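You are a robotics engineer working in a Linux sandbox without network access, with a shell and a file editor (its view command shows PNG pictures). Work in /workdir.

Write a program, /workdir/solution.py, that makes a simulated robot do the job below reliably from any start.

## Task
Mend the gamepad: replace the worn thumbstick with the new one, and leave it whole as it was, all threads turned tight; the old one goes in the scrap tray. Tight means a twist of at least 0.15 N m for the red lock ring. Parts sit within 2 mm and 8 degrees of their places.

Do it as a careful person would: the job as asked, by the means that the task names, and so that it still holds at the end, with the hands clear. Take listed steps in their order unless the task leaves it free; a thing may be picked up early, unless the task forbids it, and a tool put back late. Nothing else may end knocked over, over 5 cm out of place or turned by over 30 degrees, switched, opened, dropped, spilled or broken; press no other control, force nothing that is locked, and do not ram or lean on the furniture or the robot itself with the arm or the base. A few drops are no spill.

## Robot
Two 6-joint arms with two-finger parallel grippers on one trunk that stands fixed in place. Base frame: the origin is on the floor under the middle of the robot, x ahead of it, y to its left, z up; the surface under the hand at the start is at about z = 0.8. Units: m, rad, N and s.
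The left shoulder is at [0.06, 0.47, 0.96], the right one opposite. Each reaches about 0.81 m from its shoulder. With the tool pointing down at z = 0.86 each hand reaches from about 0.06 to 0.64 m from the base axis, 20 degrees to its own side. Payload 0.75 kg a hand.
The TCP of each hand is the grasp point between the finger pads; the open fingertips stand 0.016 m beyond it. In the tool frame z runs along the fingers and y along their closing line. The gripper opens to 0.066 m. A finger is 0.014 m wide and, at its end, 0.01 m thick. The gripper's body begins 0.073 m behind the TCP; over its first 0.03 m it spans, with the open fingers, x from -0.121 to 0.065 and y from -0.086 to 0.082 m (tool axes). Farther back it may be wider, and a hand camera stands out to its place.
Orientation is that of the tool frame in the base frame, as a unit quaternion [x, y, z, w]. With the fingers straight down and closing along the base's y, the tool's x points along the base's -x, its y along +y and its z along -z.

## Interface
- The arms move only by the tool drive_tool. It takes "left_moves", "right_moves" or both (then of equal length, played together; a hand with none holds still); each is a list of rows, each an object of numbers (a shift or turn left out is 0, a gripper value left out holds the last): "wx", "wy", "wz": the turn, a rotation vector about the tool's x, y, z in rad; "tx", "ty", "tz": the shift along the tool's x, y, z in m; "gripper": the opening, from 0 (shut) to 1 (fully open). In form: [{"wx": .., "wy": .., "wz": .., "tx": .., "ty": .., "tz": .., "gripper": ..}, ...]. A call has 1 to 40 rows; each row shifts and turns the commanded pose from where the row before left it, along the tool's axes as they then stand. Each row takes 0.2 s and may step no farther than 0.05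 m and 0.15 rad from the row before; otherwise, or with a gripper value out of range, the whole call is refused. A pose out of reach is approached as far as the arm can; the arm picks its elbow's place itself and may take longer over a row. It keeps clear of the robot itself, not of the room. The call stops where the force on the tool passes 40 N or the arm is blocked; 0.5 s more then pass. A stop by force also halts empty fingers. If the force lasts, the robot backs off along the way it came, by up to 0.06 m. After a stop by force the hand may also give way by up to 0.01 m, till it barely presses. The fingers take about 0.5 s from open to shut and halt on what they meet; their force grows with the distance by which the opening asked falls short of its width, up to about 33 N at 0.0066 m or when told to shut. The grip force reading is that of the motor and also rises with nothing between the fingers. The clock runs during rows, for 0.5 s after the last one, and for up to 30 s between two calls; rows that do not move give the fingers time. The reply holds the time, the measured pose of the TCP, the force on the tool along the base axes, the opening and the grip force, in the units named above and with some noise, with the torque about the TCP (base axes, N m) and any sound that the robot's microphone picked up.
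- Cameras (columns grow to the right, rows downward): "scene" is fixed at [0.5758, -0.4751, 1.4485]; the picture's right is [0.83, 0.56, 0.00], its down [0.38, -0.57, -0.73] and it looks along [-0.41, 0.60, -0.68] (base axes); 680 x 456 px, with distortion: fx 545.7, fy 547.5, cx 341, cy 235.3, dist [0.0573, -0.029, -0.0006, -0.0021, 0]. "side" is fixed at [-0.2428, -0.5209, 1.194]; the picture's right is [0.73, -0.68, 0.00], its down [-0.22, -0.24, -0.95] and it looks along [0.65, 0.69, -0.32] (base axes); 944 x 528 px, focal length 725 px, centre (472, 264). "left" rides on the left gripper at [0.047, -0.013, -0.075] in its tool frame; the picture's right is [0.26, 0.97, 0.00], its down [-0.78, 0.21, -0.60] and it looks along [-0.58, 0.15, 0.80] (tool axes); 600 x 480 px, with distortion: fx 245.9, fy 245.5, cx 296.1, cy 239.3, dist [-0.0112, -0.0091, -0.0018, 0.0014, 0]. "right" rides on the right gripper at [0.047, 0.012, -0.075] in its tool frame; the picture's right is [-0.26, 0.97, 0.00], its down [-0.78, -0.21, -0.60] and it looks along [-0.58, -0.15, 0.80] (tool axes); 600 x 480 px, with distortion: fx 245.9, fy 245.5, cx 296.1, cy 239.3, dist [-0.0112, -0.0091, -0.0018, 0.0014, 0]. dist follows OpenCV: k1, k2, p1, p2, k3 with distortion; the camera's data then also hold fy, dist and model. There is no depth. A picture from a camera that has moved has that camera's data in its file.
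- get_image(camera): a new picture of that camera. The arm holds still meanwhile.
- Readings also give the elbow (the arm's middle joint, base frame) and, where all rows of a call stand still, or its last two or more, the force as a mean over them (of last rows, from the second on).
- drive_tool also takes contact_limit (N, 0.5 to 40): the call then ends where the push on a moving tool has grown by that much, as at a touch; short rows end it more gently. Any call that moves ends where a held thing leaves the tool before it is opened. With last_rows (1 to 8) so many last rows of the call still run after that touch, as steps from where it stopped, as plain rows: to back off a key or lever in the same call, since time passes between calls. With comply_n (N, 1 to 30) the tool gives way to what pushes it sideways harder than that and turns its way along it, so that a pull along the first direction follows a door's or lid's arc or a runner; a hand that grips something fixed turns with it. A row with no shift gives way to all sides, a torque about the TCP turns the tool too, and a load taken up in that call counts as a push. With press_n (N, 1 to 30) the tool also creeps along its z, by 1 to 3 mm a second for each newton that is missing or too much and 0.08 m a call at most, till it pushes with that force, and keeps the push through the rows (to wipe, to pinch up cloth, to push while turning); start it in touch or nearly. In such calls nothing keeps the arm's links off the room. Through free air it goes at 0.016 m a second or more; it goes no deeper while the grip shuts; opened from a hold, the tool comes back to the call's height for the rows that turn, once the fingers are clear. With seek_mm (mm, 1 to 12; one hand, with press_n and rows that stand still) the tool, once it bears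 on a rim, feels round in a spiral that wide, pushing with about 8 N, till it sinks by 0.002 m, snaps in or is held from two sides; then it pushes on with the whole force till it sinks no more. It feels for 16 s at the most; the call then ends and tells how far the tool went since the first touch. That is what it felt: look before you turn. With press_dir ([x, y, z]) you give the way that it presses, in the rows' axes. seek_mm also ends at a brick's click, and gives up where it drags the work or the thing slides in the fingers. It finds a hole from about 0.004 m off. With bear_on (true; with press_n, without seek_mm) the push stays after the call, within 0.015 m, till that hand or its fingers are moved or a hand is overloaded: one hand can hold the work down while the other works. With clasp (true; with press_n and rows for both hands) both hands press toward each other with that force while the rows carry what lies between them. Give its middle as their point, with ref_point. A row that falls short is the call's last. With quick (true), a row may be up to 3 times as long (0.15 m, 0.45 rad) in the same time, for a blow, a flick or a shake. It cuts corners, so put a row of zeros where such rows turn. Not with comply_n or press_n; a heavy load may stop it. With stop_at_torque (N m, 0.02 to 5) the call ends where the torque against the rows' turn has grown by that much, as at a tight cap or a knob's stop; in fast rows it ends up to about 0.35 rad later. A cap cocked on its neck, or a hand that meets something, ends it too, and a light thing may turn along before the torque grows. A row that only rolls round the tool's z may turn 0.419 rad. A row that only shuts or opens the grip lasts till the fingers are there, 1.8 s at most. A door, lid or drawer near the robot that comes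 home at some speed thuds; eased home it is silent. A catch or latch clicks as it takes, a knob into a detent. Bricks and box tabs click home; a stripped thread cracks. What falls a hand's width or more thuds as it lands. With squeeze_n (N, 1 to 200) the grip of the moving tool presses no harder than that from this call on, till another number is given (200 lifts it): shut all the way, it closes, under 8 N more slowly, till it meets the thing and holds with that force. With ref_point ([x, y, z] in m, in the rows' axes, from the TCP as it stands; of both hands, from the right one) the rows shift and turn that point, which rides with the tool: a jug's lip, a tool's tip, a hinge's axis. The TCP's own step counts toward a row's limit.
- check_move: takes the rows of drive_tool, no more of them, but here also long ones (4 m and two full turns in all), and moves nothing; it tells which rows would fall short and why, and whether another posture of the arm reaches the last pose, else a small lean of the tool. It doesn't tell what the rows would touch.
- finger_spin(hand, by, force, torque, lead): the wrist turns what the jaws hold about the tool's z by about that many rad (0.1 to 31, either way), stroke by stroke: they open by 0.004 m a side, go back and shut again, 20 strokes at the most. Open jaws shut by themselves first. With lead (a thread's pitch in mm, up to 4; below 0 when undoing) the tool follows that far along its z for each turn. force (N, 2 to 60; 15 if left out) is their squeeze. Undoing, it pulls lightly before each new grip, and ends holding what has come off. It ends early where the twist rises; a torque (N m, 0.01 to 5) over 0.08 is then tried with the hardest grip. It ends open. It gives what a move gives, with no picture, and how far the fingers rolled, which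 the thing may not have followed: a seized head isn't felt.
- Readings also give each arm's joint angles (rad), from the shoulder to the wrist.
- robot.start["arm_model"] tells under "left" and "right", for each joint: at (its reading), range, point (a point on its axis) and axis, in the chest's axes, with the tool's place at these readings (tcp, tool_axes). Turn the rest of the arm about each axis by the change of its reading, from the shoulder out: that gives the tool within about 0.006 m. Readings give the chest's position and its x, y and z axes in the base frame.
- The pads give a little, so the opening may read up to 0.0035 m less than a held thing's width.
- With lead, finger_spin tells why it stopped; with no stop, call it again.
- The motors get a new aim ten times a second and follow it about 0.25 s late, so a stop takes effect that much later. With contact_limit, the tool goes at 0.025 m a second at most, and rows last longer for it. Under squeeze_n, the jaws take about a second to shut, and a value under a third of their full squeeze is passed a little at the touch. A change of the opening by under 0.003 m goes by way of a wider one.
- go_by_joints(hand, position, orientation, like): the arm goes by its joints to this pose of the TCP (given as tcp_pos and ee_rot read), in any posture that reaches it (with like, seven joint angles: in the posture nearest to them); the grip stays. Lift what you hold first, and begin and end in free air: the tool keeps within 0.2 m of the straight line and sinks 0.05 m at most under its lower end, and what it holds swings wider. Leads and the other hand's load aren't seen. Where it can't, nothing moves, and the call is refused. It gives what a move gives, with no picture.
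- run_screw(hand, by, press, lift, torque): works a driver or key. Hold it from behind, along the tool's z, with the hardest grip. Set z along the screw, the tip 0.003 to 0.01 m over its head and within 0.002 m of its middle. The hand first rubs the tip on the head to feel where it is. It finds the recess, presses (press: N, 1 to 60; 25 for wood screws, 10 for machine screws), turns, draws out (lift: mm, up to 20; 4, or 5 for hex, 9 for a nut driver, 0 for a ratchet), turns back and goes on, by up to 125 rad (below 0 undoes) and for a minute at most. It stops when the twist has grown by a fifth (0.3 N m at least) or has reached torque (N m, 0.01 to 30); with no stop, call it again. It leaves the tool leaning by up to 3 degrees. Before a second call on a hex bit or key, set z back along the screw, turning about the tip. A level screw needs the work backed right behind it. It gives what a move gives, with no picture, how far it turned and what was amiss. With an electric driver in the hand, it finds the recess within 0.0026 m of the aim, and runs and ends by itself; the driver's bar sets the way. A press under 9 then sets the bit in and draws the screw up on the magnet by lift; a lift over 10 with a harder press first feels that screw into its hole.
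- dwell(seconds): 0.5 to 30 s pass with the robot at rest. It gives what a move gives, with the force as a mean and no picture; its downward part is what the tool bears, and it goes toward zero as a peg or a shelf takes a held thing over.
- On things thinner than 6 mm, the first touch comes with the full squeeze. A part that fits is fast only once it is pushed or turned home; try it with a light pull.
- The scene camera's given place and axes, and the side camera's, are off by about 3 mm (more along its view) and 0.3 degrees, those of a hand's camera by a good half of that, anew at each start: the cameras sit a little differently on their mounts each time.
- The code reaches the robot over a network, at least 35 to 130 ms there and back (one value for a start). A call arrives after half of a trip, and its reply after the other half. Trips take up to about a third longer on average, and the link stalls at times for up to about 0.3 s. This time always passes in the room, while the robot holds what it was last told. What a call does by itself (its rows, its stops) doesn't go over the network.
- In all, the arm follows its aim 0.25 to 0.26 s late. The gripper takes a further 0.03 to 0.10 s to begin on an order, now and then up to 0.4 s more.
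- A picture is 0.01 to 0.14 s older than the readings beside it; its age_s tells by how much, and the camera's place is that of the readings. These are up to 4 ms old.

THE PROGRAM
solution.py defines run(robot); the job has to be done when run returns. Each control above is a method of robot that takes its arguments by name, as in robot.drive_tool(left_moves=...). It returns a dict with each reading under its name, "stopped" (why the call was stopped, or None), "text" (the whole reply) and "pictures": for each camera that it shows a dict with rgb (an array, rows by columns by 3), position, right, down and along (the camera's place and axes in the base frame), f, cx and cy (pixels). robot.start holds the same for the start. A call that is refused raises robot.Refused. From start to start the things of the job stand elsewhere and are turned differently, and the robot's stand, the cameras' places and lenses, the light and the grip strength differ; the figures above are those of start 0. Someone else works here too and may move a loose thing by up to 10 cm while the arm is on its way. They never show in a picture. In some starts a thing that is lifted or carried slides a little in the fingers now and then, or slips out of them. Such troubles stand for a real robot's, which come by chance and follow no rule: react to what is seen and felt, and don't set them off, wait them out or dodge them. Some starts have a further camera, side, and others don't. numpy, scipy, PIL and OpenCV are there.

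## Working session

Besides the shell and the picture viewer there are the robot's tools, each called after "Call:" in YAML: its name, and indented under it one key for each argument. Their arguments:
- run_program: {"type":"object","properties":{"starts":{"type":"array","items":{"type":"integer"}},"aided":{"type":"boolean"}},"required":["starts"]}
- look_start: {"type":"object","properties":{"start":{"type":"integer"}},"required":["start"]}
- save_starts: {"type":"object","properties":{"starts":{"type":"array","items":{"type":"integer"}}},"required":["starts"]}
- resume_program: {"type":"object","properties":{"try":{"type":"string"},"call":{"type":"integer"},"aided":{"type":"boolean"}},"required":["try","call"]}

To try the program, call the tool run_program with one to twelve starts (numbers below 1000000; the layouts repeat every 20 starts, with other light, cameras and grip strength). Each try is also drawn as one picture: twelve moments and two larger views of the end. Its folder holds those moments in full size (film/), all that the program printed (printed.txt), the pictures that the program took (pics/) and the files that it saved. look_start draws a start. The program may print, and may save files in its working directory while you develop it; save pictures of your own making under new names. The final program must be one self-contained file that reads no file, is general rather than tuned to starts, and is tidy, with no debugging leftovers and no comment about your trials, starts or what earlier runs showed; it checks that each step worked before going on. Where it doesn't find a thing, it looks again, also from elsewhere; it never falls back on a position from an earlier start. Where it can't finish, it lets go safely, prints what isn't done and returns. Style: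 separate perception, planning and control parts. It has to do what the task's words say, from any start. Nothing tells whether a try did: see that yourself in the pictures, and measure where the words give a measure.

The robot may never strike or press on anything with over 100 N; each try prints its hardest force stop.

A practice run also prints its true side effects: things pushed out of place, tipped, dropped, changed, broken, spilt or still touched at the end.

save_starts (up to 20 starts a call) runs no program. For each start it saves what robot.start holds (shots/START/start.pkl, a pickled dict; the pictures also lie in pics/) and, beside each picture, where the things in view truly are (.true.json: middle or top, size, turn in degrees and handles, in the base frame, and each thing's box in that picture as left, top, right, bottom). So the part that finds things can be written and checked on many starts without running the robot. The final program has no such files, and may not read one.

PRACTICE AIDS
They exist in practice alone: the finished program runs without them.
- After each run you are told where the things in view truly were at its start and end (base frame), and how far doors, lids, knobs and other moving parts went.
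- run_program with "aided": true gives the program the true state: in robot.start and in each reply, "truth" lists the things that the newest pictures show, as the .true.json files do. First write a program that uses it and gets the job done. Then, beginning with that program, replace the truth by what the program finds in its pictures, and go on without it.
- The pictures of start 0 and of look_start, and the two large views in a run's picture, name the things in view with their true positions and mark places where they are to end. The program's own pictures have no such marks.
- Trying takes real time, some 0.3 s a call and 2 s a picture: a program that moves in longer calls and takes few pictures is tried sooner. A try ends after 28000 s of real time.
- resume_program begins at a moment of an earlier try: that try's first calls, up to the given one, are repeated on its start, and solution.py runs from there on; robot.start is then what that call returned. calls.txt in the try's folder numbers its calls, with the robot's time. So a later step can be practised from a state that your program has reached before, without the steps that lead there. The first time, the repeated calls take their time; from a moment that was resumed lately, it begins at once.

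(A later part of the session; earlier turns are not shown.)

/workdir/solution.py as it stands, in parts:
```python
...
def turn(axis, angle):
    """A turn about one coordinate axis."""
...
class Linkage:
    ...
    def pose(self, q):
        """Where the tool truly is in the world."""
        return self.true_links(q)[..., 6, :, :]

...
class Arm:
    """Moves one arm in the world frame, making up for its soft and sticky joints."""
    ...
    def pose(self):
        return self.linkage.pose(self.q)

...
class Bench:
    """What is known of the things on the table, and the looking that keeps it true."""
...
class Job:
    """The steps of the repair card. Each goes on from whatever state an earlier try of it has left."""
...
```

View /workdir/pics/ends058.png

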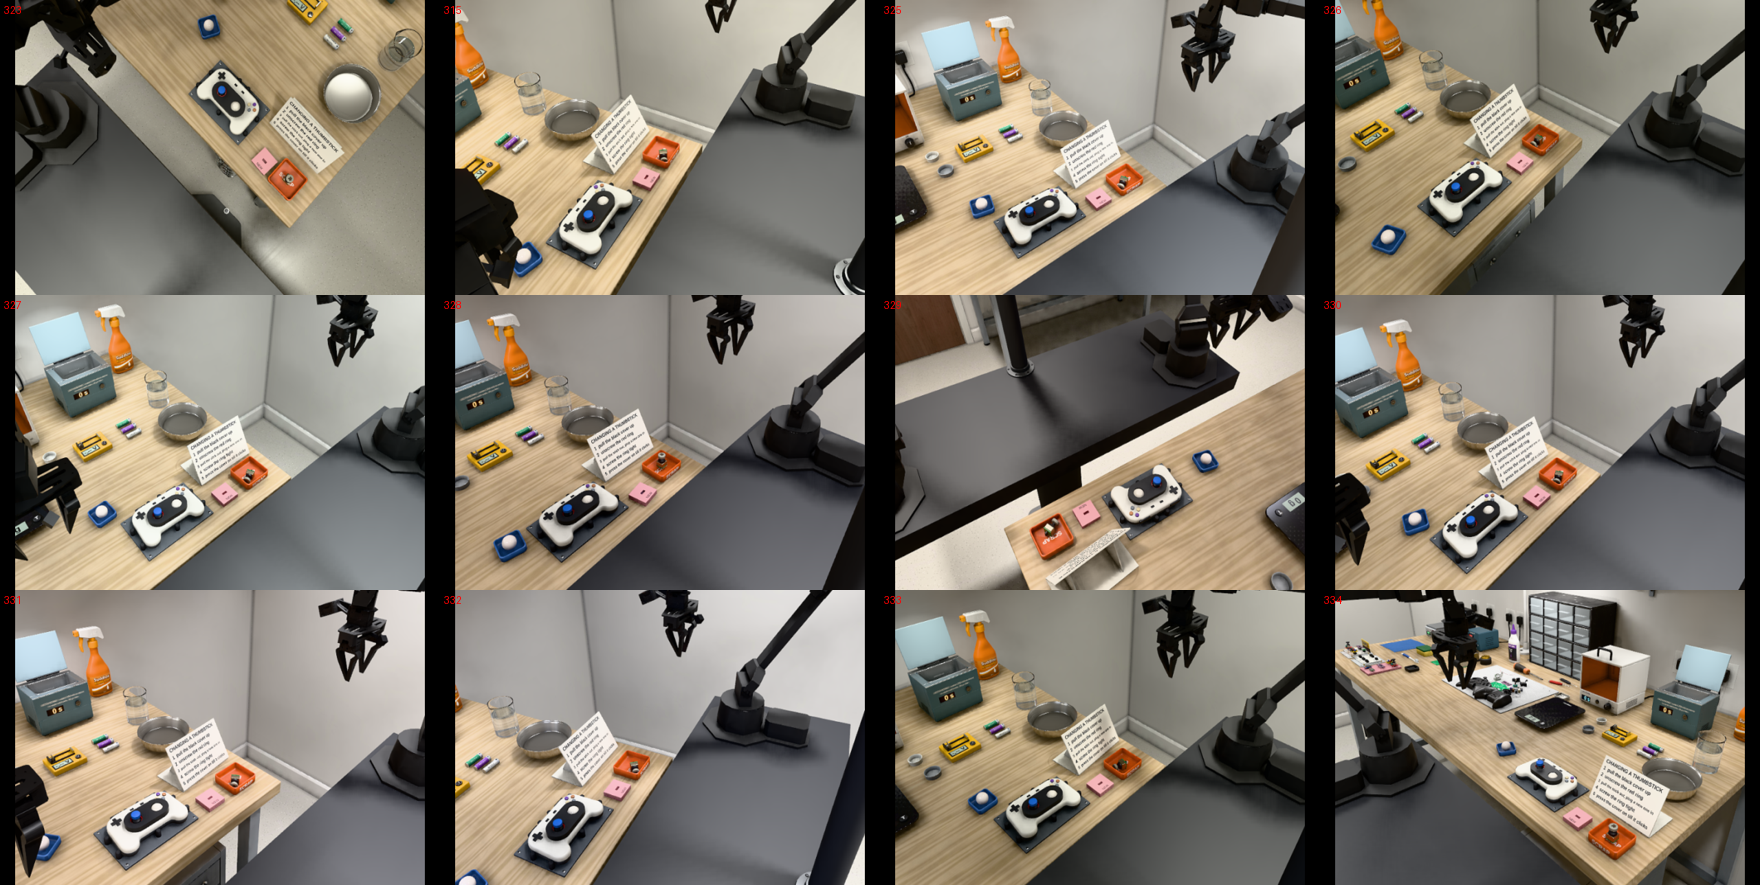

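View /workdir/pics/moments058.png

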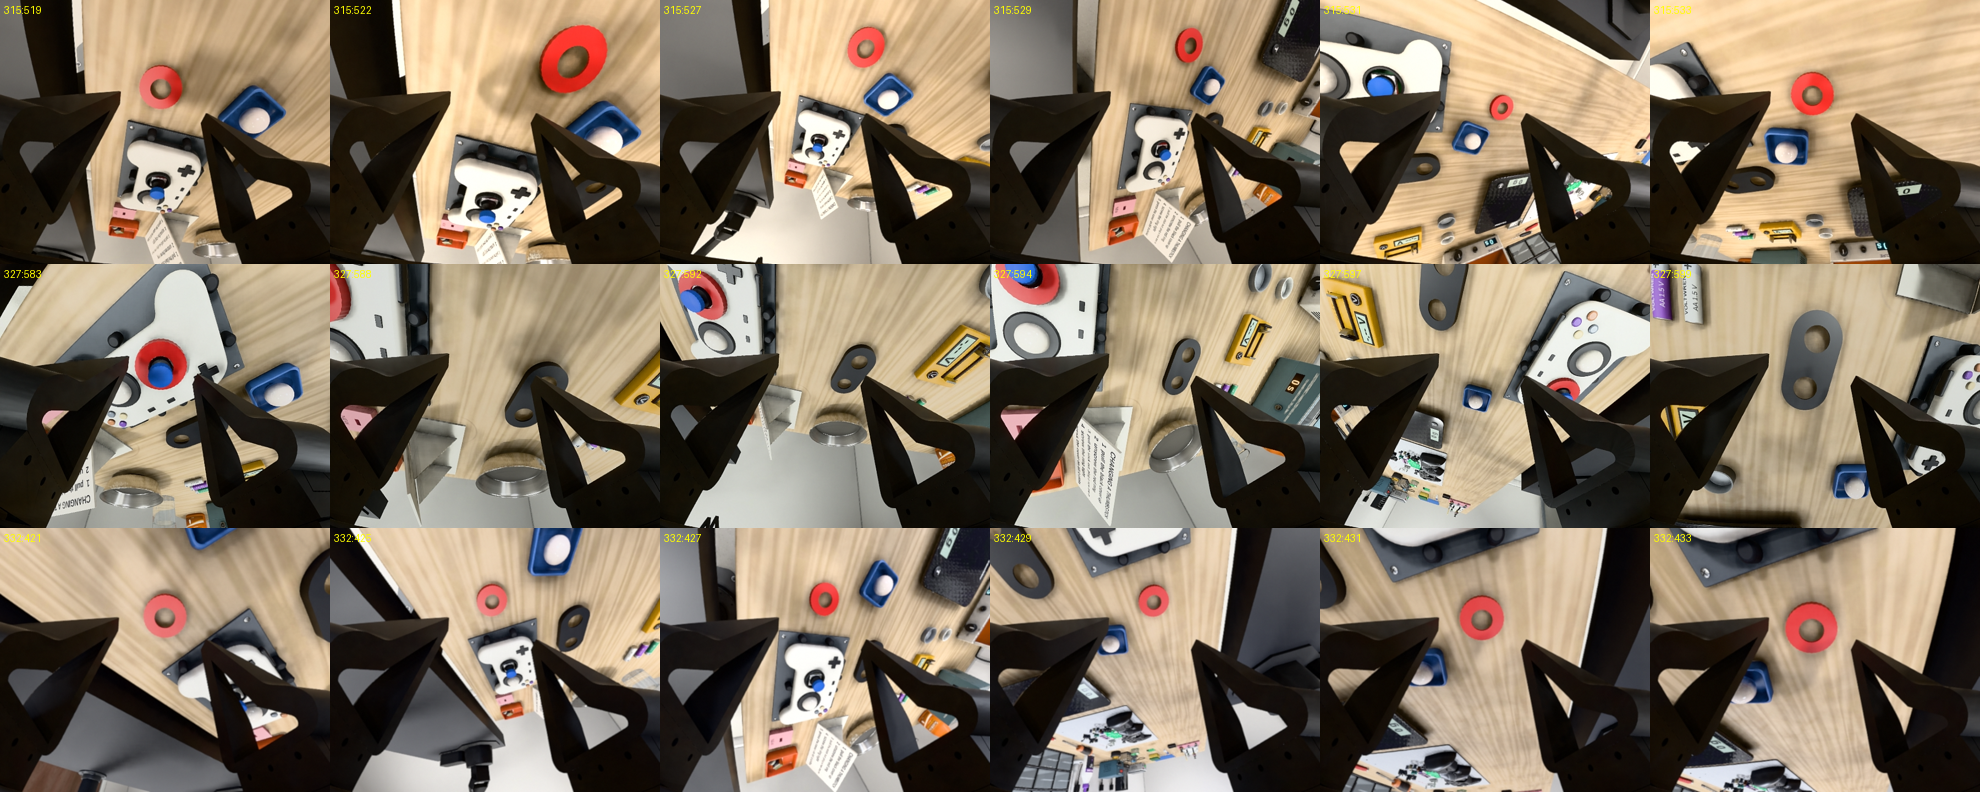

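```bash
cd /workdir; cp dev/final_058.py solution.py; cat >> solution.py <<'E'


# ---- temporary test harness: misjudge the new stick's turn by 45 degrees until the first grip on it
_state = {"skew": None}
_plug, _sight, _grip = Job.plug_in_new_stick, Bench.sight, Arm.grip


def plug_in_new_stick(self):
    if _state["skew"] is None:
        self.new.pose = self.new.pose @ turn(Z, np.pi / 4)
        _state["skew"] = self.new.pose[:3, :3].copy()
    return _plug(self)


def sight(self, arm, *things):
    if isinstance(_state["skew"], np.ndarray) and self.new in things:
        self.new.pose = self.new.pose @ turn(Z, -np.pi / 4)
        try:
            return _sight(self, arm, *things)
        finally:
            self.new.pose = self.new.pose @ turn(Z, np.pi / 4)
    return _sight(self, arm, *things)


def grip(self, thing, width):
    if thing.name == "new thumbstick":
        _state["skew"] = False
    try:
        _grip(self, thing, width)
    finally:
        if thing.name == "new thumbstick":
            print("TEST grip on new stick:", round(self.opening, 1), "mm")


Job.plug_in_new_stick, Bench.sight, Arm.grip = plug_in_new_stick, sight, grip
E
python -c "import solution" && echo ok
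```

```text
ok
```

Call:
run_program:
  starts: [329,333,334]
  aided: true

```text
start 329: the program ran to its end; ended at 782 s after 576 calls; force stops 0; side effects: none; picture: runs/059_start329/film.png
truly, at the start (base frame, m): new thumbstick middle [0.384, 0.223, 0.82], turned 54.0 degrees; red lock ring middle [0.363, 0.121, 0.835], turned -90.0 degrees; black oval cover middle [0.363, 0.095, 0.837], turned -90.0 degrees; worn thumbstick middle [0.363, 0.121, 0.836], turned -90.0 degrees; pad scrap top [0.332, -0.153, 0.804], turned -90.0 degrees; spare part block middle [0.325, -0.057, 0.806], turned -90.0 degrees; scrap tray middle [0.332, -0.153, 0.811], turned -90.0 degrees; white gamepad middle [0.367, 0.095, 0.826], turned -90.0 degrees; repair card middle [0.445, -0.109, 0.85], turned -85.0 degrees; white trackball middle [0.362, 0.292, 0.818], turned -102.0 degrees; blue parts tray middle [0.362, 0.292, 0.808], turned -102.0 degrees; kitchen scale tare button middle [0.564, 0.335, 0.819], slid to -0.0 (shut 0.0, open 0.002); steel parts dish middle [0.6, -0.13, 0.821], turned -90.0 degrees
truly, at the end (base frame, m): new thumbstick middle [0.363, 0.121, 0.836], turned 87.0 degrees; red lock ring middle [0.363, 0.121, 0.835], turned -169.0 degrees; black oval cover middle [0.362, 0.095, 0.837], turned -92.0 degrees; worn thumbstick middle [0.324, -0.146, 0.814], turned 133.0 degrees; pad scrap top [0.332, -0.152, 0.804], turned -90.0 degrees; white trackball middle [0.362, 0.292, 0.818], turned -102.0 degrees; blue parts tray middle [0.362, 0.292, 0.808], turned -102.0 degrees; scrap tray middle [0.332, -0.152, 0.811], turned -90.0 degrees; repair card middle [0.445, -0.109, 0.85], turned -85.0 degrees; white gamepad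 middle [0.366, 0.095, 0.826], turned -92.0 degrees; kitchen scale tare button middle [0.564, 0.335, 0.819], slid to -0.0 (shut 0.0, open 0.002); spare part block middle [0.325, -0.057, 0.806], turned -90.0 degrees
truly, parts that move: kitchen scale tare button slides from 0 (shut) to 2 (open) mm: -0 at the start, -0 to -0 on the way, -0 at the end; cell tester key slides from 0 (shut) to 2 (open) mm: -0 at the start, -0 to -0 on the way, -0 at the end; sprung contact slides from 0 (shut) to 5 (open) mm: -0 at the start, -0 to -0 on the way, -0 at the end; curing time dial turns from 0 (shut) to 180 (open) degrees: 0 at the start, 0 to 0 on the way, 0 at the end; curing box start key slides from 0 (shut) to 2 (open) mm: -0 at the start, -0 to -0 on the way, -0 at the end
TEST grip on new stick: 24.9 mm
plug in new stick: the fingers shut to 25 mm on the new thumbstick, not to 20
plug in new stick: the new thumbstick is not seen where it was
TEST grip on new stick: 19.4 mm
The gamepad is mended.

start 333: the program ran to its end; ended at 845 s after 640 calls; force stops 0; side effects: none; picture: runs/059_start333/film.png
truly, at the start (base frame, m): new thumbstick middle [0.376, 0.123, 0.82], turned 174.0 degrees; red lock ring middle [0.313, 0.021, 0.835], turned -90.0 degrees; black oval cover middle [0.313, -0.005, 0.837], turned -90.0 degrees; worn thumbstick middle [0.313, 0.021, 0.836], turned -90.0 degrees; pad scrap top [0.282, -0.253, 0.804], turned -90.0 degrees; white trackball middle [0.44, 0.081, 0.818], turned -87.0 degrees; repair card middle [0.399, -0.228, 0.85], turned -84.0 degrees; white gamepad middle [0.317, -0.005, 0.826], turned -90.0 degrees; spare part block middle [0.275, -0.157, 0.806], turned -90.0 degrees; blue parts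 tray middle [0.44, 0.081, 0.808], turned -87.0 degrees; scrap tray middle [0.282, -0.253, 0.811], turned -90.0 degrees; kitchen scale tare button middle [0.514, 0.235, 0.819], slid to -0.0 (shut 0.0, open 0.002); steel parts dish middle [0.55, -0.23, 0.821], turned -90.0 degrees; grey resin ball cup middle [0.62, 0.12, 0.806], turned -90.0 degrees; kitchen scale middle [0.6, 0.29, 0.809], turned -90.0 degrees; cell tester key middle [0.638, -0.008, 0.818], slid to -0.0 (shut 0.0, open 0.002)
truly, at the end (base frame, m): new thumbstick middle [0.313, 0.022, 0.836], turned 88.0 degrees; red lock ring middle [0.313, 0.022, 0.835], turned 69.0 degrees; black oval cover middle [0.313, -0.004, 0.837], turned -90.0 degrees; worn thumbstick middle [0.28, -0.24, 0.814], turned 90.0 degrees; pad scrap top [0.282, -0.253, 0.804], turned -90.0 degrees; scrap tray middle [0.282, -0.253, 0.811], turned -90.0 degrees; repair card middle [0.399, -0.228, 0.85], turned -84.0 degrees; spare part block middle [0.275, -0.157, 0.806], turned -90.0 degrees; gamepad back shell middle [0.525, 0.537, 0.821], turned -90.0 degrees; left rear paddle middle [0.525, 0.577, 0.83], slid to -0.0 (shut 0.0, open 0.001); kitchen scale tare button middle [0.514, 0.235, 0.819], slid to -0.0 (shut 0.0, open 0.002); steel parts dish middle [0.55, -0.23, 0.821], turned -90.0 degrees
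truly, parts that move: kitchen scale tare button slides from 0 (shut) to 2 (open) mm: -0 at the start, -0 to -0 on the way, -0 at the end; cell tester key slides from 0 (shut) to 2 (open) mm: -0 at the start, -0 to -0 on the way, -0 at the end; left rear paddle slides from 0 (shut) to 1 (open) mm: -0 at the start, -0 to -0 on the way, -0 at the end; sprung contact slides from 0 (shut) to 5 (open) mm: -0 at the start, -0 to -0 on the way, -0 at the end; top drawer slides from 0 (shut) to 315 (open) mm: 0 at the start, 0 to 0 on the way, 0 at the end
TEST grip on new stick: 28.0 mm
plug in new stick: the fingers shut to 28 mm on the new thumbstick, not to 20
TEST grip on new stick: 19.7 mm
TEST grip on new stick: 17.6 mm
The gamepad is mended.

start 334: the program ran to its end; ended at 710 s after 549 calls; force stops 0; side effects: none; picture: runs/059_start334/film.png
truly, at the start (base frame, m): new thumbstick middle [0.267, 0.079, 0.82], turned 32.0 degrees; red lock ring middle [0.363, 0.221, 0.835], turned -90.0 degrees; black oval cover middle [0.363, 0.195, 0.837], turned -90.0 degrees; worn thumbstick middle [0.363, 0.221, 0.836], turned -90.0 degrees; pad scrap top [0.332, -0.053, 0.804], turned -90.0 degrees; spare part block middle [0.325, 0.043, 0.806], turned -90.0 degrees; scrap tray middle [0.332, -0.053, 0.811], turned -90.0 degrees; repair card middle [0.452, -0.012, 0.85], turned -91.0 degrees; white trackball middle [0.383, 0.401, 0.818], turned -115.0 degrees; blue parts tray middle [0.383, 0.401, 0.808], turned -115.0 degrees; white gamepad middle [0.367, 0.195, 0.826], turned -90.0 degrees; kitchen scale tare button middle [0.564, 0.435, 0.819], slid to -0.0 (shut 0.0, open 0.002); steel parts dish middle [0.6, -0.03, 0.821], turned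 -90.0 degrees; kitchen scale middle [0.65, 0.49, 0.809], turned -90.0 degrees; grey resin ball cup middle [0.67, 0.32, 0.806], turned -90.0 degrees; cell tester key middle [0.688, 0.192, 0.818], slid to -0.0 (shut 0.0, open 0.002)
truly, at the end (base frame, m): new thumbstick middle [0.364, 0.221, 0.836], turned 88.0 degrees; red lock ring middle [0.364, 0.221, 0.835], turned 177.0 degrees; black oval cover middle [0.362, 0.195, 0.837], turned -92.0 degrees; worn thumbstick middle [0.335, -0.056, 0.824], turned -89.0 degrees; pad scrap top [0.333, -0.055, 0.804], turned -90.0 degrees; white trackball middle [0.383, 0.401, 0.818], turned -115.0 degrees; blue parts tray middle [0.383, 0.401, 0.808], turned -115.0 degrees; white gamepad middle [0.366, 0.194, 0.826], turned -92.0 degrees; kitchen scale tare button middle [0.564, 0.435, 0.819], slid to -0.0 (shut 0.0, open 0.002); spare part block middle [0.325, 0.043, 0.806], turned -90.0 degrees; scrap tray middle [0.333, -0.055, 0.811], turned -90.0 degrees
truly, parts that move: kitchen scale tare button slides from 0 (shut) to 2 (open) mm: -0 at the start, -0 to -0 on the way, -0 at the end; cell tester key slides from 0 (shut) to 2 (open) mm: -0 at the start, -0 to -0 on the way, -0 at the end; sprung contact slides from 0 (shut) to 5 (open) mm: -0 at the start, -0 to -0 on the way, -0 at the end; top drawer slides from 0 (shut) to 315 (open) mm: 0 at the start, 0 to 0 on the way, 0 at the end; second drawer slides from 0 (shut) to 315 (open) mm: 0 at the start, 0 to 0 on the way, 0 at the end
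TEST grip on new stick: 28.4 mm
plug in new stick: the fingers shut to 28 mm on the new thumbstick, not to 20
TEST grip on new stick: 19.6 mm
The gamepad is mended.
```

```bash
cd /workdir; cp dev/final_058.py solution.py; rm -rf __pycache__; cmp solution.py runs/058_start334/solution.py && echo "identical to the file of run 058"; grep -c -E "TEST|_state|trace\(" solution.py; tail -8 solution.py
```

```text
identical to the file of run 058
0

def title(step):
    return step.__name__.replace("_", " ")


def run(robot):
    job = Job(robot)
    job.run()
```

Call:
run_program:
  starts: [335,336,337,338,339,340,341,342,343,344,345,346]
  aided: false

```text
start 335: the program ran to its end; ended at 801 s after 624 calls; force stops 0; side effects: none; picture: runs/060_start335/film.png
truly, at the start (base frame, m): new thumbstick middle [0.424, 0.042, 0.82], turned 56.0 degrees; red lock ring middle [0.313, 0.121, 0.835], turned -90.0 degrees; black oval cover middle [0.313, 0.095, 0.837], turned -90.0 degrees; worn thumbstick middle [0.313, 0.121, 0.836], turned -90.0 degrees; pad scrap top [0.282, -0.153, 0.804], turned -90.0 degrees; repair card middle [0.402, -0.125, 0.85], turned -91.0 degrees; spare part block middle [0.275, -0.057, 0.806], turned -90.0 degrees; scrap tray middle [0.282, -0.153, 0.811], turned -90.0 degrees; kitchen scale tare button middle [0.514, 0.335, 0.819], slid to -0.0 (shut 0.0, open 0.002); white trackball middle [0.39, 0.24, 0.818], turned -108.0 degrees; white gamepad middle [0.317, 0.095, 0.826], turned -90.0 degrees; blue parts tray middle [0.39, 0.24, 0.808], turned -108.0 degrees; steel parts dish middle [0.55, -0.13, 0.821], turned -90.0 degrees; kitchen scale middle [0.6, 0.39, 0.809], turned -90.0 degrees; grey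 resin ball cup middle [0.62, 0.22, 0.806], turned -90.0 degrees; white battery cell middle [0.629, 0.0, 0.807], turned -90.0 degrees
truly, at the end (base frame, m): new thumbstick middle [0.312, 0.122, 0.836], turned -88.0 degrees; red lock ring middle [0.312, 0.122, 0.835], turned -170.0 degrees; black oval cover middle [0.312, 0.096, 0.837], turned -90.0 degrees; worn thumbstick middle [0.273, -0.138, 0.814], turned 118.0 degrees; pad scrap top [0.283, -0.152, 0.804], turned -90.0 degrees; white trackball middle [0.39, 0.24, 0.818], turned -108.0 degrees; blue parts tray middle [0.39, 0.24, 0.808], turned -108.0 degrees; scrap tray middle [0.283, -0.152, 0.811], turned -90.0 degrees; repair card middle [0.402, -0.125, 0.85], turned -91.0 degrees; white gamepad middle [0.316, 0.096, 0.826], turned -90.0 degrees; spare part block middle [0.275, -0.057, 0.806], turned -90.0 degrees; kitchen scale middle [0.6, 0.39, 0.809], turned -90.0 degrees; gamepad back shell middle [0.525, 0.637, 0.821], turned -90.0 degrees
truly, parts that move: kitchen scale tare button slides from 0 (shut) to 2 (open) mm: -0 at the start, -0 to -0 on the way, -0 at the end; cell tester key slides from 0 (shut) to 2 (open) mm: -0 at the start, -0 to -0 on the way, -0 at the end; right rear paddle slides from 0 (shut) to 1 (open) mm: -0 at the start, -0 to -0 on the way, -0 at the end; sprung contact slides from 0 (shut) to 5 (open) mm: -0 at the start, -0 to -0 on the way, -0 at the end
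The gamepad is mended.

start 336: the program ran to its end; ended at 910 s after 723 calls; force stops 0; side effects: none; picture: runs/060_start336/film.png
truly, at the start (base frame, m): new thumbstick middle [0.361, -0.042, 0.81], turned -23.0 degrees; red lock ring middle [0.413, 0.171, 0.835], turned -90.0 degrees; black oval cover middle [0.413, 0.145, 0.837], turned -90.0 degrees; worn thumbstick middle [0.413, 0.171, 0.836], turned -90.0 degrees; pad scrap top [0.382, -0.105, 0.804], turned -89.0 degrees; scrap tray middle [0.382, -0.105, 0.811], turned -89.0 degrees; spare part block middle [0.391, -0.003, 0.806], turned -111.0 degrees; repair card middle [0.499, -0.065, 0.85], turned -89.0 degrees; white gamepad middle [0.417, 0.145, 0.826], turned -90.0 degrees; white trackball middle [0.541, 0.245, 0.818], turned -119.0 degrees; blue parts tray middle [0.541, 0.245, 0.808], turned -119.0 degrees; steel parts dish middle [0.65, -0.08, 0.821], turned -90.0 degrees
truly, at the end (base frame, m): new thumbstick middle [0.412, 0.172, 0.836], turned 90.0 degrees; red lock ring middle [0.412, 0.172, 0.835], turned 95.0 degrees; black oval cover middle [0.412, 0.146, 0.837], turned -89.0 degrees; worn thumbstick middle [0.382, -0.103, 0.824], turned -88.0 degrees; pad scrap top [0.382, -0.105, 0.804], turned -89.0 degrees; white gamepad middle [0.416, 0.146, 0.826], turned -89.0 degrees; white trackball middle [0.541, 0.245, 0.818], turned -119.0 degrees; scrap tray middle [0.382, -0.105, 0.811], turned -89.0 degrees; blue parts tray middle [0.541, 0.245, 0.808], turned -119.0 degrees; kitchen scale tare button middle [0.614, 0.385, 0.819], slid to -0.0 (shut 0.0, open 0.002)
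truly, parts that move: kitchen scale tare button slides from 0 (shut) to 2 (open) mm: -0 at the start, -0 to -0 on the way, -0 at the end; cell tester key slides from 0 (shut) to 2 (open) mm: -0 at the start, -0 to -0 on the way, -0 at the end; sprung contact slides from 0 (shut) to 5 (open) mm: -0 at the start, -0 to -0 on the way, -0 at the end
plug in new stick: no hand can take the new thumbstick to its place
plug in new stick: the new thumbstick did not stay on its seat
The gamepad is mended.

start 337: the program ran to its end; ended at 1009 s after 764 calls; force stops 0; side effects: none; picture: runs/060_start337/film.png
truly, at the start (base frame, m): new thumbstick middle [0.415, -0.063, 0.82], turned 47.0 degrees; red lock ring middle [0.313, 0.021, 0.835], turned -90.0 degrees; black oval cover middle [0.313, -0.005, 0.837], turned -90.0 degrees; worn thumbstick middle [0.313, 0.021, 0.836], turned -90.0 degrees; pad scrap top [0.282, -0.253, 0.804], turned -90.0 degrees; repair card middle [0.404, -0.214, 0.85], turned -93.0 degrees; white gamepad middle [0.317, -0.005, 0.826], turned -90.0 degrees; spare part block middle [0.275, -0.157, 0.806], turned -90.0 degrees; scrap tray middle [0.282, -0.253, 0.811], turned -90.0 degrees; white trackball middle [0.353, 0.219, 0.818], turned -110.0 degrees; blue parts tray middle [0.353, 0.219, 0.808], turned -110.0 degrees; steel parts dish middle [0.55, -0.23, 0.821], turned -90.0 degrees; kitchen scale tare button middle [0.514, 0.235, 0.819], slid to -0.0 (shut 0.0, open 0.002); white battery cell middle [0.629, -0.1, 0.807], turned -90.0 degrees; grey resin ball cup middle [0.62, 0.12, 0.806], turned -90.0 degrees; purple battery cell middle [0.659, -0.1, 0.807], turned -90.0 degrees
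truly, at the end (base frame, m): new thumbstick middle [0.313, 0.021, 0.836], turned -91.0 degrees; red lock ring middle [0.313, 0.021, 0.835], turned -32.0 degrees; black oval cover middle [0.312, -0.005, 0.837], turned -93.0 degrees; worn thumbstick middle [0.289, -0.243, 0.814], turned 89.0 degrees; pad scrap top [0.283, -0.252, 0.804], turned -90.0 degrees; scrap tray middle [0.283, -0.252, 0.811], turned -90.0 degrees; white trackball middle [0.353, 0.219, 0.818], turned -110.0 degrees; blue parts tray middle [0.353, 0.219, 0.808], turned -110.0 degrees; repair card middle [0.407, -0.218, 0.85], turned -95.0 degrees; spare part block middle [0.275, -0.157, 0.806], turned -90.0 degrees; kitchen scale tare button middle [0.514, 0.235, 0.819], slid to -0.0 (shut 0.0, open 0.002); gamepad back shell middle [0.525, 0.537, 0.821], turned -90.0 degrees; left rear paddle middle [0.525, 0.577, 0.83], slid to -0.0 (shut 0.0, open 0.001); steel parts dish middle [0.55, -0.23, 0.821], turned -90.0 degrees; kitchen scale middle [0.6, 0.29, 0.809], turned -90.0 degrees
truly, parts that move: kitchen scale tare button slides from 0 (shut) to 2 (open) mm: -0 at the start, -0 to -0 on the way, -0 at the end; left rear paddle slides from 0 (shut) to 1 (open) mm: -0 at the start, -0 to -0 on the way, -0 at the end; cell tester key slides from 0 (shut) to 2 (open) mm: -0 at the start, -0 to -0 on the way, -0 at the end; sprung contact slides from 0 (shut) to 5 (open) mm: -0 at the start, -0 to -0 on the way, -0 at the end
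plug in new stick: the new thumbstick is not seen where it was
plug in new stick: no hand can take the new thumbstick to its place
The gamepad is mended.

start 338: the program ran to its end; ended at 811 s after 646 calls; force stops 0; side effects: none; picture: runs/060_start338/film.png
truly, at the start (base frame, m): new thumbstick middle [0.284, -0.041, 0.82], turned -73.0 degrees; red lock ring middle [0.363, 0.071, 0.835], turned -90.0 degrees; black oval cover middle [0.363, 0.045, 0.837], turned -90.0 degrees; worn thumbstick middle [0.363, 0.071, 0.836], turned -90.0 degrees; pad scrap top [0.332, -0.203, 0.804], turned -90.0 degrees; spare part block middle [0.325, -0.107, 0.806], turned -90.0 degrees; repair card middle [0.445, -0.176, 0.85], turned -90.0 degrees; scrap tray middle [0.332, -0.203, 0.811], turned -90.0 degrees; white gamepad middle [0.367, 0.045, 0.826], turned -90.0 degrees; white trackball middle [0.457, 0.212, 0.818], turned -94.0 degrees; steel parts dish middle [0.6, -0.18, 0.821], turned -90.0 degrees; blue parts tray middle [0.457, 0.212, 0.808], turned -94.0 degrees; white battery cell middle [0.679, -0.05, 0.807], turned -90.0 degrees; kitchen scale tare button middle [0.564, 0.285, 0.819], slid to -0.0 (shut 0.0, open 0.002); purple battery cell middle [0.709, -0.05, 0.807], turned -90.0 degrees; cell tester key middle [0.688, 0.042, 0.818], slid to -0.0 (shut 0.0, open 0.002)
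truly, at the end (base frame, m): new thumbstick middle [0.363, 0.071, 0.836], turned -90.0 degrees; red lock ring middle [0.363, 0.071, 0.835], turned 126.0 degrees; black oval cover middle [0.363, 0.045, 0.837], turned -91.0 degrees; worn thumbstick middle [0.329, -0.19, 0.814], turned 87.0 degrees; pad scrap top [0.332, -0.202, 0.804], turned -90.0 degrees; scrap tray middle [0.332, -0.202, 0.811], turned -90.0 degrees; white trackball middle [0.457, 0.212, 0.818], turned -94.0 degrees; repair card middle [0.445, -0.176, 0.85], turned -90.0 degrees; blue parts tray middle [0.457, 0.212, 0.808], turned -94.0 degrees; spare part block middle [0.325, -0.107, 0.806], turned -90.0 degrees; kitchen scale tare button middle [0.564, 0.285, 0.819], slid to -0.0 (shut 0.0, open 0.002)
truly, parts that move: kitchen scale tare button slides from 0 (shut) to 2 (open) mm: -0 at the start, -0 to -0 on the way, -0 at the end; cell tester key slides from 0 (shut) to 2 (open) mm: -0 at the start, -0 to -0 on the way, -0 at the end; sprung contact slides from 0 (shut) to 5 (open) mm: -0 at the start, -0 to -0 on the way, -0 at the end; top drawer slides from 0 (shut) to 315 (open) mm: 0 at the start, 0 to 0 on the way, 0 at the end; second drawer slides from 0 (shut) to 315 (open) mm: 0 at the start, 0 to 0 on the way, 0 at the end
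The gamepad is mended.

start 339: the program ran to its end; ended at 1103 s after 842 calls; force stops 0; side effects: none; picture: runs/060_start339/film.png
truly, at the start (base frame, m): new thumbstick middle [0.271, -0.006, 0.816], turned -167.0 degrees; red lock ring middle [0.313, 0.121, 0.835], turned -90.0 degrees; black oval cover middle [0.313, 0.095, 0.837], turned -90.0 degrees; worn thumbstick middle [0.313, 0.121, 0.836], turned -90.0 degrees; pad scrap top [0.282, -0.153, 0.804], turned -90.0 degrees; white trackball middle [0.444, 0.209, 0.818], turned -96.0 degrees; blue parts tray middle [0.444, 0.209, 0.808], turned -96.0 degrees; kitchen scale tare button middle [0.514, 0.335, 0.819], slid to -0.0 (shut 0.0, open 0.002); spare part block middle [0.261, -0.048, 0.806], turned -95.0 degrees; white gamepad middle [0.317, 0.095, 0.826], turned -90.0 degrees; repair card middle [0.404, -0.127, 0.85], turned -93.0 degrees; scrap tray middle [0.282, -0.153, 0.811], turned -90.0 degrees; grey resin ball cup middle [0.62, 0.22, 0.806], turned -90.0 degrees; kitchen scale middle [0.6, 0.39, 0.809], turned -90.0 degrees; sprung contact middle [0.669, 0.145, 0.824], slid to -0.0 (shut 0.0, open 0.005); cell tester key middle [0.638, 0.092, 0.818], slid to -0.0 (shut 0.0, open 0.002)
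truly, at the end (base frame, m): new thumbstick middle [0.312, 0.123, 0.836], turned 91.0 degrees; red lock ring middle [0.312, 0.122, 0.835], turned -177.0 degrees; black oval cover middle [0.312, 0.096, 0.837], turned -89.0 degrees; worn thumbstick middle [0.277, -0.14, 0.814], turned 159.0 degrees; pad scrap top [0.282, -0.153, 0.804], turned -90.0 degrees; scrap tray middle [0.282, -0.153, 0.811], turned -90.0 degrees; white trackball middle [0.444, 0.209, 0.818], turned -96.0 degrees; kitchen scale tare button middle [0.514, 0.335, 0.819], slid to -0.0 (shut 0.0, open 0.002); blue parts tray middle [0.444, 0.209, 0.808], turned -96.0 degrees; repair card middle [0.404, -0.127, 0.85], turned -93.0 degrees; white gamepad middle [0.316, 0.096, 0.826], turned -89.0 degrees; spare part block middle [0.261, -0.049, 0.806], turned -95.0 degrees; kitchen scale middle [0.6, 0.39, 0.809], turned -90.0 degrees; gamepad back shell middle [0.525, 0.637, 0.821], turned -90.0 degrees
truly, parts that move: kitchen scale tare button slides from 0 (shut) to 2 (open) mm: -0 at the start, -0 to -0 on the way, -0 at the end; sprung contact slides from 0 (shut) to 5 (open) mm: -0 at the start, -0 to -0 on the way, -0 at the end; cell tester key slides from 0 (shut) to 2 (open) mm: -0 at the start, -0 to -0 on the way, -0 at the end
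plug in new stick: something is in the way of the fingers at the new thumbstick
plug in new stick: something is in the way of the fingers at the new thumbstick
plug in new stick: something is in the way of the fingers at the new thumbstick
The gamepad is mended.

start 340: the program ran to its end; ended at 904 s after 681 calls; force stops 0; side effects: none; picture: runs/060_start340/film.png
truly, at the start (base frame, m): new thumbstick middle [0.384, 0.216, 0.82], turned 3.0 degrees; red lock ring middle [0.363, 0.121, 0.835], turned -90.0 degrees; black oval cover middle [0.363, 0.095, 0.837], turned -90.0 degrees; worn thumbstick middle [0.363, 0.121, 0.836], turned -90.0 degrees; pad scrap top [0.332, -0.153, 0.804], turned -90.0 degrees; spare part block middle [0.325, -0.057, 0.806], turned -90.0 degrees; repair card middle [0.444, -0.117, 0.85], turned -97.0 degrees; white gamepad middle [0.367, 0.095, 0.826], turned -90.0 degrees; scrap tray middle [0.332, -0.153, 0.811], turned -90.0 degrees; white trackball middle [0.47, 0.285, 0.818], turned -114.0 degrees; steel parts dish middle [0.6, -0.13, 0.821], turned -90.0 degrees; blue parts tray middle [0.47, 0.285, 0.808], turned -114.0 degrees; kitchen scale tare button middle [0.564, 0.335, 0.819], slid to -0.0 (shut 0.0, open 0.002); white battery cell middle [0.679, 0.0, 0.807], turned -90.0 degrees; cell tester key middle [0.688, 0.092, 0.818], slid to -0.0 (shut 0.0, open 0.002); purple battery cell middle [0.709, 0.0, 0.807], turned -90.0 degrees
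truly, at the end (base frame, m): new thumbstick middle [0.362, 0.122, 0.836], turned -88.0 degrees; red lock ring middle [0.362, 0.122, 0.835], turned -166.0 degrees; black oval cover middle [0.362, 0.096, 0.837], turned -89.0 degrees; worn thumbstick middle [0.333, -0.137, 0.814], turned 89.0 degrees; pad scrap top [0.333, -0.152, 0.804], turned -90.0 degrees; white trackball middle [0.47, 0.285, 0.818], turned -114.0 degrees; blue parts tray middle [0.47, 0.285, 0.808], turned -114.0 degrees; scrap tray middle [0.333, -0.152, 0.811], turned -90.0 degrees; kitchen scale tare button middle [0.564, 0.335, 0.819], slid to -0.0 (shut 0.0, open 0.002); white gamepad middle [0.366, 0.096, 0.826], turned -88.0 degrees; repair card middle [0.444, -0.117, 0.85], turned -97.0 degrees; spare part block middle [0.325, -0.057, 0.806], turned -90.0 degrees
truly, parts that move: kitchen scale tare button slides from 0 (shut) to 2 (open) mm: -0 at the start, -0 to -0 on the way, -0 at the end; cell tester key slides from 0 (shut) to 2 (open) mm: -0 at the start, -0 to -0 on the way, -0 at the end; sprung contact slides from 0 (shut) to 5 (open) mm: -0 at the start, -0 to -0 on the way, -0 at the end
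scrap worn stick: the worn thumbstick did not come free
The gamepad is mended.

start 341: the program ran to its end; ended at 793 s after 634 calls; force stops 0; side effects: none; picture: runs/060_start341/film.png
truly, at the start (base frame, m): new thumbstick middle [0.22, -0.003, 0.82], turned -125.0 degrees; red lock ring middle [0.313, 0.121, 0.835], turned -90.0 degrees; black oval cover middle [0.313, 0.095, 0.837], turned -90.0 degrees; worn thumbstick middle [0.313, 0.121, 0.836], turned -90.0 degrees; pad scrap top [0.282, -0.153, 0.804], turned -90.0 degrees; spare part block middle [0.275, -0.057, 0.806], turned -90.0 degrees; repair card middle [0.404, -0.109, 0.85], turned -84.0 degrees; scrap tray middle [0.282, -0.153, 0.811], turned -90.0 degrees; white gamepad middle [0.317, 0.095, 0.826], turned -90.0 degrees; white trackball middle [0.333, 0.306, 0.818], turned -95.0 degrees; blue parts tray middle [0.333, 0.306, 0.808], turned -95.0 degrees; steel parts dish middle [0.55, -0.13, 0.821], turned -90.0 degrees; kitchen scale tare button middle [0.514, 0.335, 0.819], slid to -0.0 (shut 0.0, open 0.002); grey resin ball cup middle [0.62, 0.22, 0.806], turned -90.0 degrees; white battery cell middle [0.629, 0.0, 0.807], turned -90.0 degrees
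truly, at the end (base frame, m): new thumbstick middle [0.312, 0.122, 0.836], turned 92.0 degrees; red lock ring middle [0.312, 0.122, 0.835], turned -166.0 degrees; black oval cover middle [0.312, 0.096, 0.837], turned -90.0 degrees; worn thumbstick middle [0.275, -0.143, 0.814], turned 123.0 degrees; pad scrap top [0.283, -0.152, 0.804], turned -90.0 degrees; white trackball middle [0.333, 0.306, 0.818], turned -95.0 degrees; blue parts tray middle [0.333, 0.306, 0.808], turned -95.0 degrees; scrap tray middle [0.283, -0.152, 0.811], turned -90.0 degrees; white gamepad middle [0.316, 0.096, 0.826], turned -90.0 degrees; repair card middle [0.404, -0.109, 0.85], turned -84.0 degrees; kitchen scale middle [0.6, 0.39, 0.809], turned -90.0 degrees; spare part block middle [0.275, -0.057, 0.806], turned -90.0 degrees; gamepad back shell middle [0.525, 0.637, 0.821], turned -90.0 degrees
truly, parts that move: kitchen scale tare button slides from 0 (shut) to 2 (open) mm: -0 at the start, -0 to -0 on the way, -0 at the end; cell tester key slides from 0 (shut) to 2 (open) mm: -0 at the start, -0 to -0 on the way, -0 at the end; sprung contact slides from 0 (shut) to 5 (open) mm: -0 at the start, -0 to -0 on the way, -0 at the end; curing time dial turns from 0 (shut) to 180 (open) degrees: 0 at the start, 0 to 0 on the way, 0 at the end
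screw ring tight: the lock ring is not seen where it was
The gamepad is mended.

start 342: the program ran to its end; ended at 868 s after 665 calls; force stops 0; side effects: none; picture: runs/060_start342/film.png
truly, at the start (base frame, m): new thumbstick middle [0.326, -0.065, 0.81], turned 124.0 degrees; red lock ring middle [0.313, 0.121, 0.835], turned -90.0 degrees; black oval cover middle [0.313, 0.095, 0.837], turned -90.0 degrees; worn thumbstick middle [0.313, 0.121, 0.836], turned -90.0 degrees; pad scrap top [0.282, -0.153, 0.804], turned -90.0 degrees; repair card middle [0.396, -0.115, 0.85], turned -92.0 degrees; scrap tray middle [0.282, -0.153, 0.811], turned -90.0 degrees; spare part block middle [0.275, -0.057, 0.806], turned -90.0 degrees; white gamepad middle [0.317, 0.095, 0.826], turned -90.0 degrees; white trackball middle [0.346, 0.311, 0.818], turned -64.0 degrees; blue parts tray middle [0.346, 0.311, 0.808], turned -64.0 degrees; steel parts dish middle [0.55, -0.13, 0.821], turned -90.0 degrees; kitchen scale tare button middle [0.514, 0.335, 0.819], slid to -0.0 (shut 0.0, open 0.002); white battery cell middle [0.629, 0.0, 0.807], turned -90.0 degrees; grey resin ball cup middle [0.62, 0.22, 0.806], turned -90.0 degrees; purple battery cell middle [0.659, 0.0, 0.807], turned -90.0 degrees
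truly, at the end (base frame, m): new thumbstick middle [0.313, 0.122, 0.836], turned 90.0 degrees; red lock ring middle [0.313, 0.122, 0.835], turned -145.0 degrees; black oval cover middle [0.312, 0.096, 0.837], turned -91.0 degrees; worn thumbstick middle [0.268, -0.141, 0.814], turned 133.0 degrees; pad scrap top [0.283, -0.152, 0.804], turned -90.0 degrees; white trackball middle [0.346, 0.311, 0.818], turned -64.0 degrees; blue parts tray middle [0.346, 0.311, 0.808], turned -64.0 degrees; scrap tray middle [0.283, -0.152, 0.811], turned -90.0 degrees; kitchen scale tare button middle [0.514, 0.335, 0.819], slid to -0.0 (shut 0.0, open 0.002); white gamepad middle [0.316, 0.095, 0.826], turned -91.0 degrees; repair card middle [0.396, -0.115, 0.85], turned -92.0 degrees; spare part block middle [0.275, -0.057, 0.806], turned -90.0 degrees; kitchen scale middle [0.6, 0.39, 0.809], turned -90.0 degrees; gamepad back shell middle [0.525, 0.637, 0.821], turned -90.0 degrees
truly, parts that move: kitchen scale tare button slides from 0 (shut) to 2 (open) mm: -0 at the start, -0 to -0 on the way, -0 at the end; cell tester key slides from 0 (shut) to 2 (open) mm: -0 at the start, -0 to -0 on the way, -0 at the end; sprung contact slides from 0 (shut) to 5 (open) mm: -0 at the start, -0 to -0 on the way, -0 at the end
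plug in new stick: no hand can take the new thumbstick to its place
The gamepad is mended.

start 343: the program ran to its end; ended at 830 s after 654 calls; force stops 0; side effects: none; picture: runs/060_start343/film.png
truly, at the start (base frame, m): new thumbstick middle [0.387, 0.081, 0.82], turned 93.0 degrees; red lock ring middle [0.413, 0.221, 0.835], turned -90.0 degrees; black oval cover middle [0.413, 0.195, 0.837], turned -90.0 degrees; worn thumbstick middle [0.413, 0.221, 0.836], turned -90.0 degrees; pad scrap top [0.382, -0.053, 0.804], turned -90.0 degrees; spare part block middle [0.375, 0.043, 0.806], turned -90.0 degrees; scrap tray middle [0.382, -0.053, 0.811], turned -90.0 degrees; repair card middle [0.499, -0.013, 0.85], turned -92.0 degrees; white gamepad middle [0.417, 0.195, 0.826], turned -90.0 degrees; white trackball middle [0.52, 0.374, 0.818], turned -118.0 degrees; blue parts tray middle [0.52, 0.374, 0.808], turned -118.0 degrees; kitchen scale tare button middle [0.614, 0.435, 0.819], slid to -0.0 (shut 0.0, open 0.002); steel parts dish middle [0.65, -0.03, 0.821], turned -90.0 degrees; grey resin ball cup middle [0.72, 0.32, 0.806], turned -90.0 degrees; kitchen scale middle [0.7, 0.49, 0.809], turned -90.0 degrees
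truly, at the end (base frame, m): new thumbstick middle [0.413, 0.222, 0.836], turned 87.0 degrees; red lock ring middle [0.413, 0.222, 0.835], turned 152.0 degrees; black oval cover middle [0.412, 0.196, 0.837], turned -90.0 degrees; worn thumbstick middle [0.384, -0.066, 0.814], turned 81.0 degrees; pad scrap top [0.382, -0.053, 0.804], turned -90.0 degrees; white gamepad middle [0.416, 0.195, 0.826], turned -91.0 degrees; white trackball middle [0.52, 0.374, 0.818], turned -118.0 degrees; blue parts tray middle [0.52, 0.374, 0.808], turned -118.0 degrees; kitchen scale tare button middle [0.614, 0.435, 0.819], slid to -0.0 (shut 0.0, open 0.002)
truly, parts that move: kitchen scale tare button slides from 0 (shut) to 2 (open) mm: -0 at the start, -0 to -0 on the way, -0 at the end; cell tester key slides from 0 (shut) to 2 (open) mm: -0 at the start, -0 to -0 on the way, -0 at the end; sprung contact slides from 0 (shut) to 5 (open) mm: -0 at the start, -0 to -0 on the way, -0 at the end; top drawer slides from 0 (shut) to 315 (open) mm: 0 at the start, 0 to 0 on the way, 0 at the end
The gamepad is mended.

start 344: the program ran to its end; ended at 883 s after 685 calls; force stops 0; side effects: none; picture: runs/060_start344/film.png
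truly, at the start (base frame, m): new thumbstick middle [0.342, -0.071, 0.82], turned -45.0 degrees; red lock ring middle [0.413, 0.071, 0.835], turned -90.0 degrees; black oval cover middle [0.413, 0.045, 0.837], turned -90.0 degrees; worn thumbstick middle [0.413, 0.071, 0.836], turned -90.0 degrees; pad scrap top [0.382, -0.203, 0.804], turned -90.0 degrees; spare part block middle [0.375, -0.107, 0.806], turned -90.0 degrees; scrap tray middle [0.382, -0.203, 0.811], turned -90.0 degrees; white gamepad middle [0.417, 0.045, 0.826], turned -90.0 degrees; repair card middle [0.504, -0.16, 0.85], turned -90.0 degrees; white trackball middle [0.497, 0.199, 0.818], turned -89.0 degrees; blue parts tray middle [0.497, 0.199, 0.808], turned -89.0 degrees; kitchen scale tare button middle [0.614, 0.285, 0.819], slid to -0.0 (shut 0.0, open 0.002); steel parts dish middle [0.65, -0.18, 0.821], turned -90.0 degrees
truly, at the end (base frame, m): new thumbstick middle [0.413, 0.072, 0.836], turned -93.0 degrees; red lock ring middle [0.413, 0.072, 0.835], turned -79.0 degrees; black oval cover middle [0.413, 0.046, 0.837], turned -91.0 degrees; worn thumbstick middle [0.383, -0.192, 0.814], turned 89.0 degrees; pad scrap top [0.382, -0.202, 0.804], turned -90.0 degrees; scrap tray middle [0.382, -0.202, 0.811], turned -90.0 degrees; spare part block middle [0.375, -0.107, 0.806], turned -90.0 degrees; white trackball middle [0.497, 0.199, 0.818], turned -89.0 degrees; blue parts tray middle [0.497, 0.199, 0.808], turned -89.0 degrees; repair card middle [0.504, -0.16, 0.85], turned -90.0 degrees
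truly, parts that move: kitchen scale tare button slides from 0 (shut) to 2 (open) mm: -0 at the start, -0 to -0 on the way, -0 at the end; cell tester key slides from 0 (shut) to 2 (open) mm: -0 at the start, -0 to -0 on the way, -0 at the end; sprung contact slides from 0 (shut) to 5 (open) mm: -0 at the start, -0 to -0 on the way, -0 at the end; second drawer slides from 0 (shut) to 315 (open) mm: 0 at the start, 0 to 0 on the way, 0 at the end
The gamepad is mended.

start 345: the program ran to its end; ended at 787 s after 579 calls; force stops 0; side effects: none; picture: runs/060_start345/film.png
truly, at the start (base frame, m): new thumbstick middle [0.237, 0.001, 0.82], turned -165.0 degrees; red lock ring middle [0.313, 0.071, 0.835], turned -90.0 degrees; black oval cover middle [0.313, 0.045, 0.837], turned -90.0 degrees; worn thumbstick middle [0.313, 0.071, 0.836], turned -90.0 degrees; pad scrap top [0.282, -0.203, 0.804], turned -90.0 degrees; spare part block middle [0.275, -0.107, 0.806], turned -90.0 degrees; scrap tray middle [0.282, -0.203, 0.811], turned -90.0 degrees; repair card middle [0.402, -0.165, 0.85], turned -83.0 degrees; white gamepad middle [0.317, 0.045, 0.826], turned -90.0 degrees; white trackball middle [0.437, 0.144, 0.818], turned -102.0 degrees; blue parts tray middle [0.437, 0.144, 0.808], turned -102.0 degrees; steel parts dish middle [0.55, -0.18, 0.821], turned -90.0 degrees; kitchen scale tare button middle [0.514, 0.285, 0.819], slid to -0.0 (shut 0.0, open 0.002)
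truly, at the end (base frame, m): new thumbstick middle [0.313, 0.071, 0.836], turned 90.0 degrees; red lock ring middle [0.313, 0.071, 0.835], turned 121.0 degrees; black oval cover middle [0.313, 0.045, 0.837], turned -91.0 degrees; worn thumbstick middle [0.28, -0.188, 0.814], turned 85.0 degrees; pad scrap top [0.283, -0.202, 0.804], turned -90.0 degrees; scrap tray middle [0.283, -0.202, 0.811], turned -90.0 degrees; repair card middle [0.402, -0.165, 0.85], turned -83.0 degrees; kitchen scale tare button middle [0.514, 0.285, 0.819], slid to -0.0 (shut 0.0, open 0.002); spare part block middle [0.275, -0.107, 0.806], turned -90.0 degrees; white trackball middle [0.437, 0.144, 0.818], turned -102.0 degrees; blue parts tray middle [0.437, 0.144, 0.808], turned -102.0 degrees; gamepad back shell middle [0.525, 0.587, 0.821], turned -90.0 degrees; white gamepad middle [0.317, 0.045, 0.826], turned -92.0 degrees; left rear paddle middle [0.525, 0.627, 0.83], slid to -0.0 (shut 0.0, open 0.001); kitchen scale middle [0.6, 0.34, 0.809], turned -90.0 degrees
truly, parts that move: kitchen scale tare button slides from 0 (shut) to 2 (open) mm: -0 at the start, -0 to -0 on the way, -0 at the end; left rear paddle slides from 0 (shut) to 1 (open) mm: -0 at the start, -0 to -0 on the way, -0 at the end; cell tester key slides from 0 (shut) to 2 (open) mm: -0 at the start, -0 to -0 on the way, -0 at the end; sprung contact slides from 0 (shut) to 5 (open) mm: -0 at the start, -0 to -0 on the way, -0 at the end
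The gamepad is mended.

start 346: the program ran to its end; ended at 840 s after 602 calls; force stops 0; side effects: none; picture: runs/060_start346/film.png
truly, at the start (base frame, m): new thumbstick middle [0.279, 0.014, 0.82], turned -87.0 degrees; red lock ring middle [0.363, 0.021, 0.835], turned -90.0 degrees; black oval cover middle [0.363, -0.005, 0.837], turned -90.0 degrees; worn thumbstick middle [0.363, 0.021, 0.836], turned -90.0 degrees; pad scrap top [0.332, -0.253, 0.804], turned -90.0 degrees; white gamepad middle [0.367, -0.005, 0.826], turned -90.0 degrees; spare part block middle [0.325, -0.157, 0.806], turned -90.0 degrees; scrap tray middle [0.332, -0.253, 0.811], turned -90.0 degrees; repair card middle [0.453, -0.21, 0.85], turned -87.0 degrees; white trackball middle [0.404, 0.183, 0.818], turned -71.0 degrees; blue parts tray middle [0.404, 0.183, 0.808], turned -71.0 degrees; kitchen scale tare button middle [0.564, 0.235, 0.819], slid to -0.0 (shut 0.0, open 0.002); steel parts dish middle [0.6, -0.23, 0.821], turned -90.0 degrees
truly, at the end (base frame, m): new thumbstick middle [0.362, 0.022, 0.836], turned -88.0 degrees; red lock ring middle [0.362, 0.022, 0.835], turned -109.0 degrees; black oval cover middle [0.362, -0.004, 0.837], turned -89.0 degrees; worn thumbstick middle [0.331, -0.247, 0.814], turned 88.0 degrees; pad scrap top [0.332, -0.253, 0.804], turned -90.0 degrees; scrap tray middle [0.332, -0.253, 0.811], turned -90.0 degrees; spare part block middle [0.325, -0.157, 0.806], turned -90.0 degrees; repair card middle [0.453, -0.21, 0.85], turned -87.0 degrees; white trackball middle [0.404, 0.183, 0.818], turned -71.0 degrees; blue parts tray middle [0.404, 0.183, 0.808], turned -71.0 degrees; gamepad back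 shell middle [0.575, 0.537, 0.821], turned -90.0 degrees; kitchen scale tare button middle [0.564, 0.235, 0.819], slid to -0.0 (shut 0.0, open 0.002); left rear paddle middle [0.575, 0.577, 0.83], slid to -0.0 (shut 0.0, open 0.001)
truly, parts that move: kitchen scale tare button slides from 0 (shut) to 2 (open) mm: -0 at the start, -0 to -0 on the way, -0 at the end; left rear paddle slides from 0 (shut) to 1 (open) mm: -0 at the start, -0 to -0 on the way, -0 at the end; cell tester key slides from 0 (shut) to 2 (open) mm: -0 at the start, -0 to -0 on the way, -0 at the end; sprung contact slides from 0 (shut) to 5 (open) mm: -0 at the start, -0 to -0 on the way, -0 at the end; top drawer slides from 0 (shut) to 315 (open) mm: 0 at the start, 0 to 0 on the way, 0 at the end
The gamepad is mended.
```

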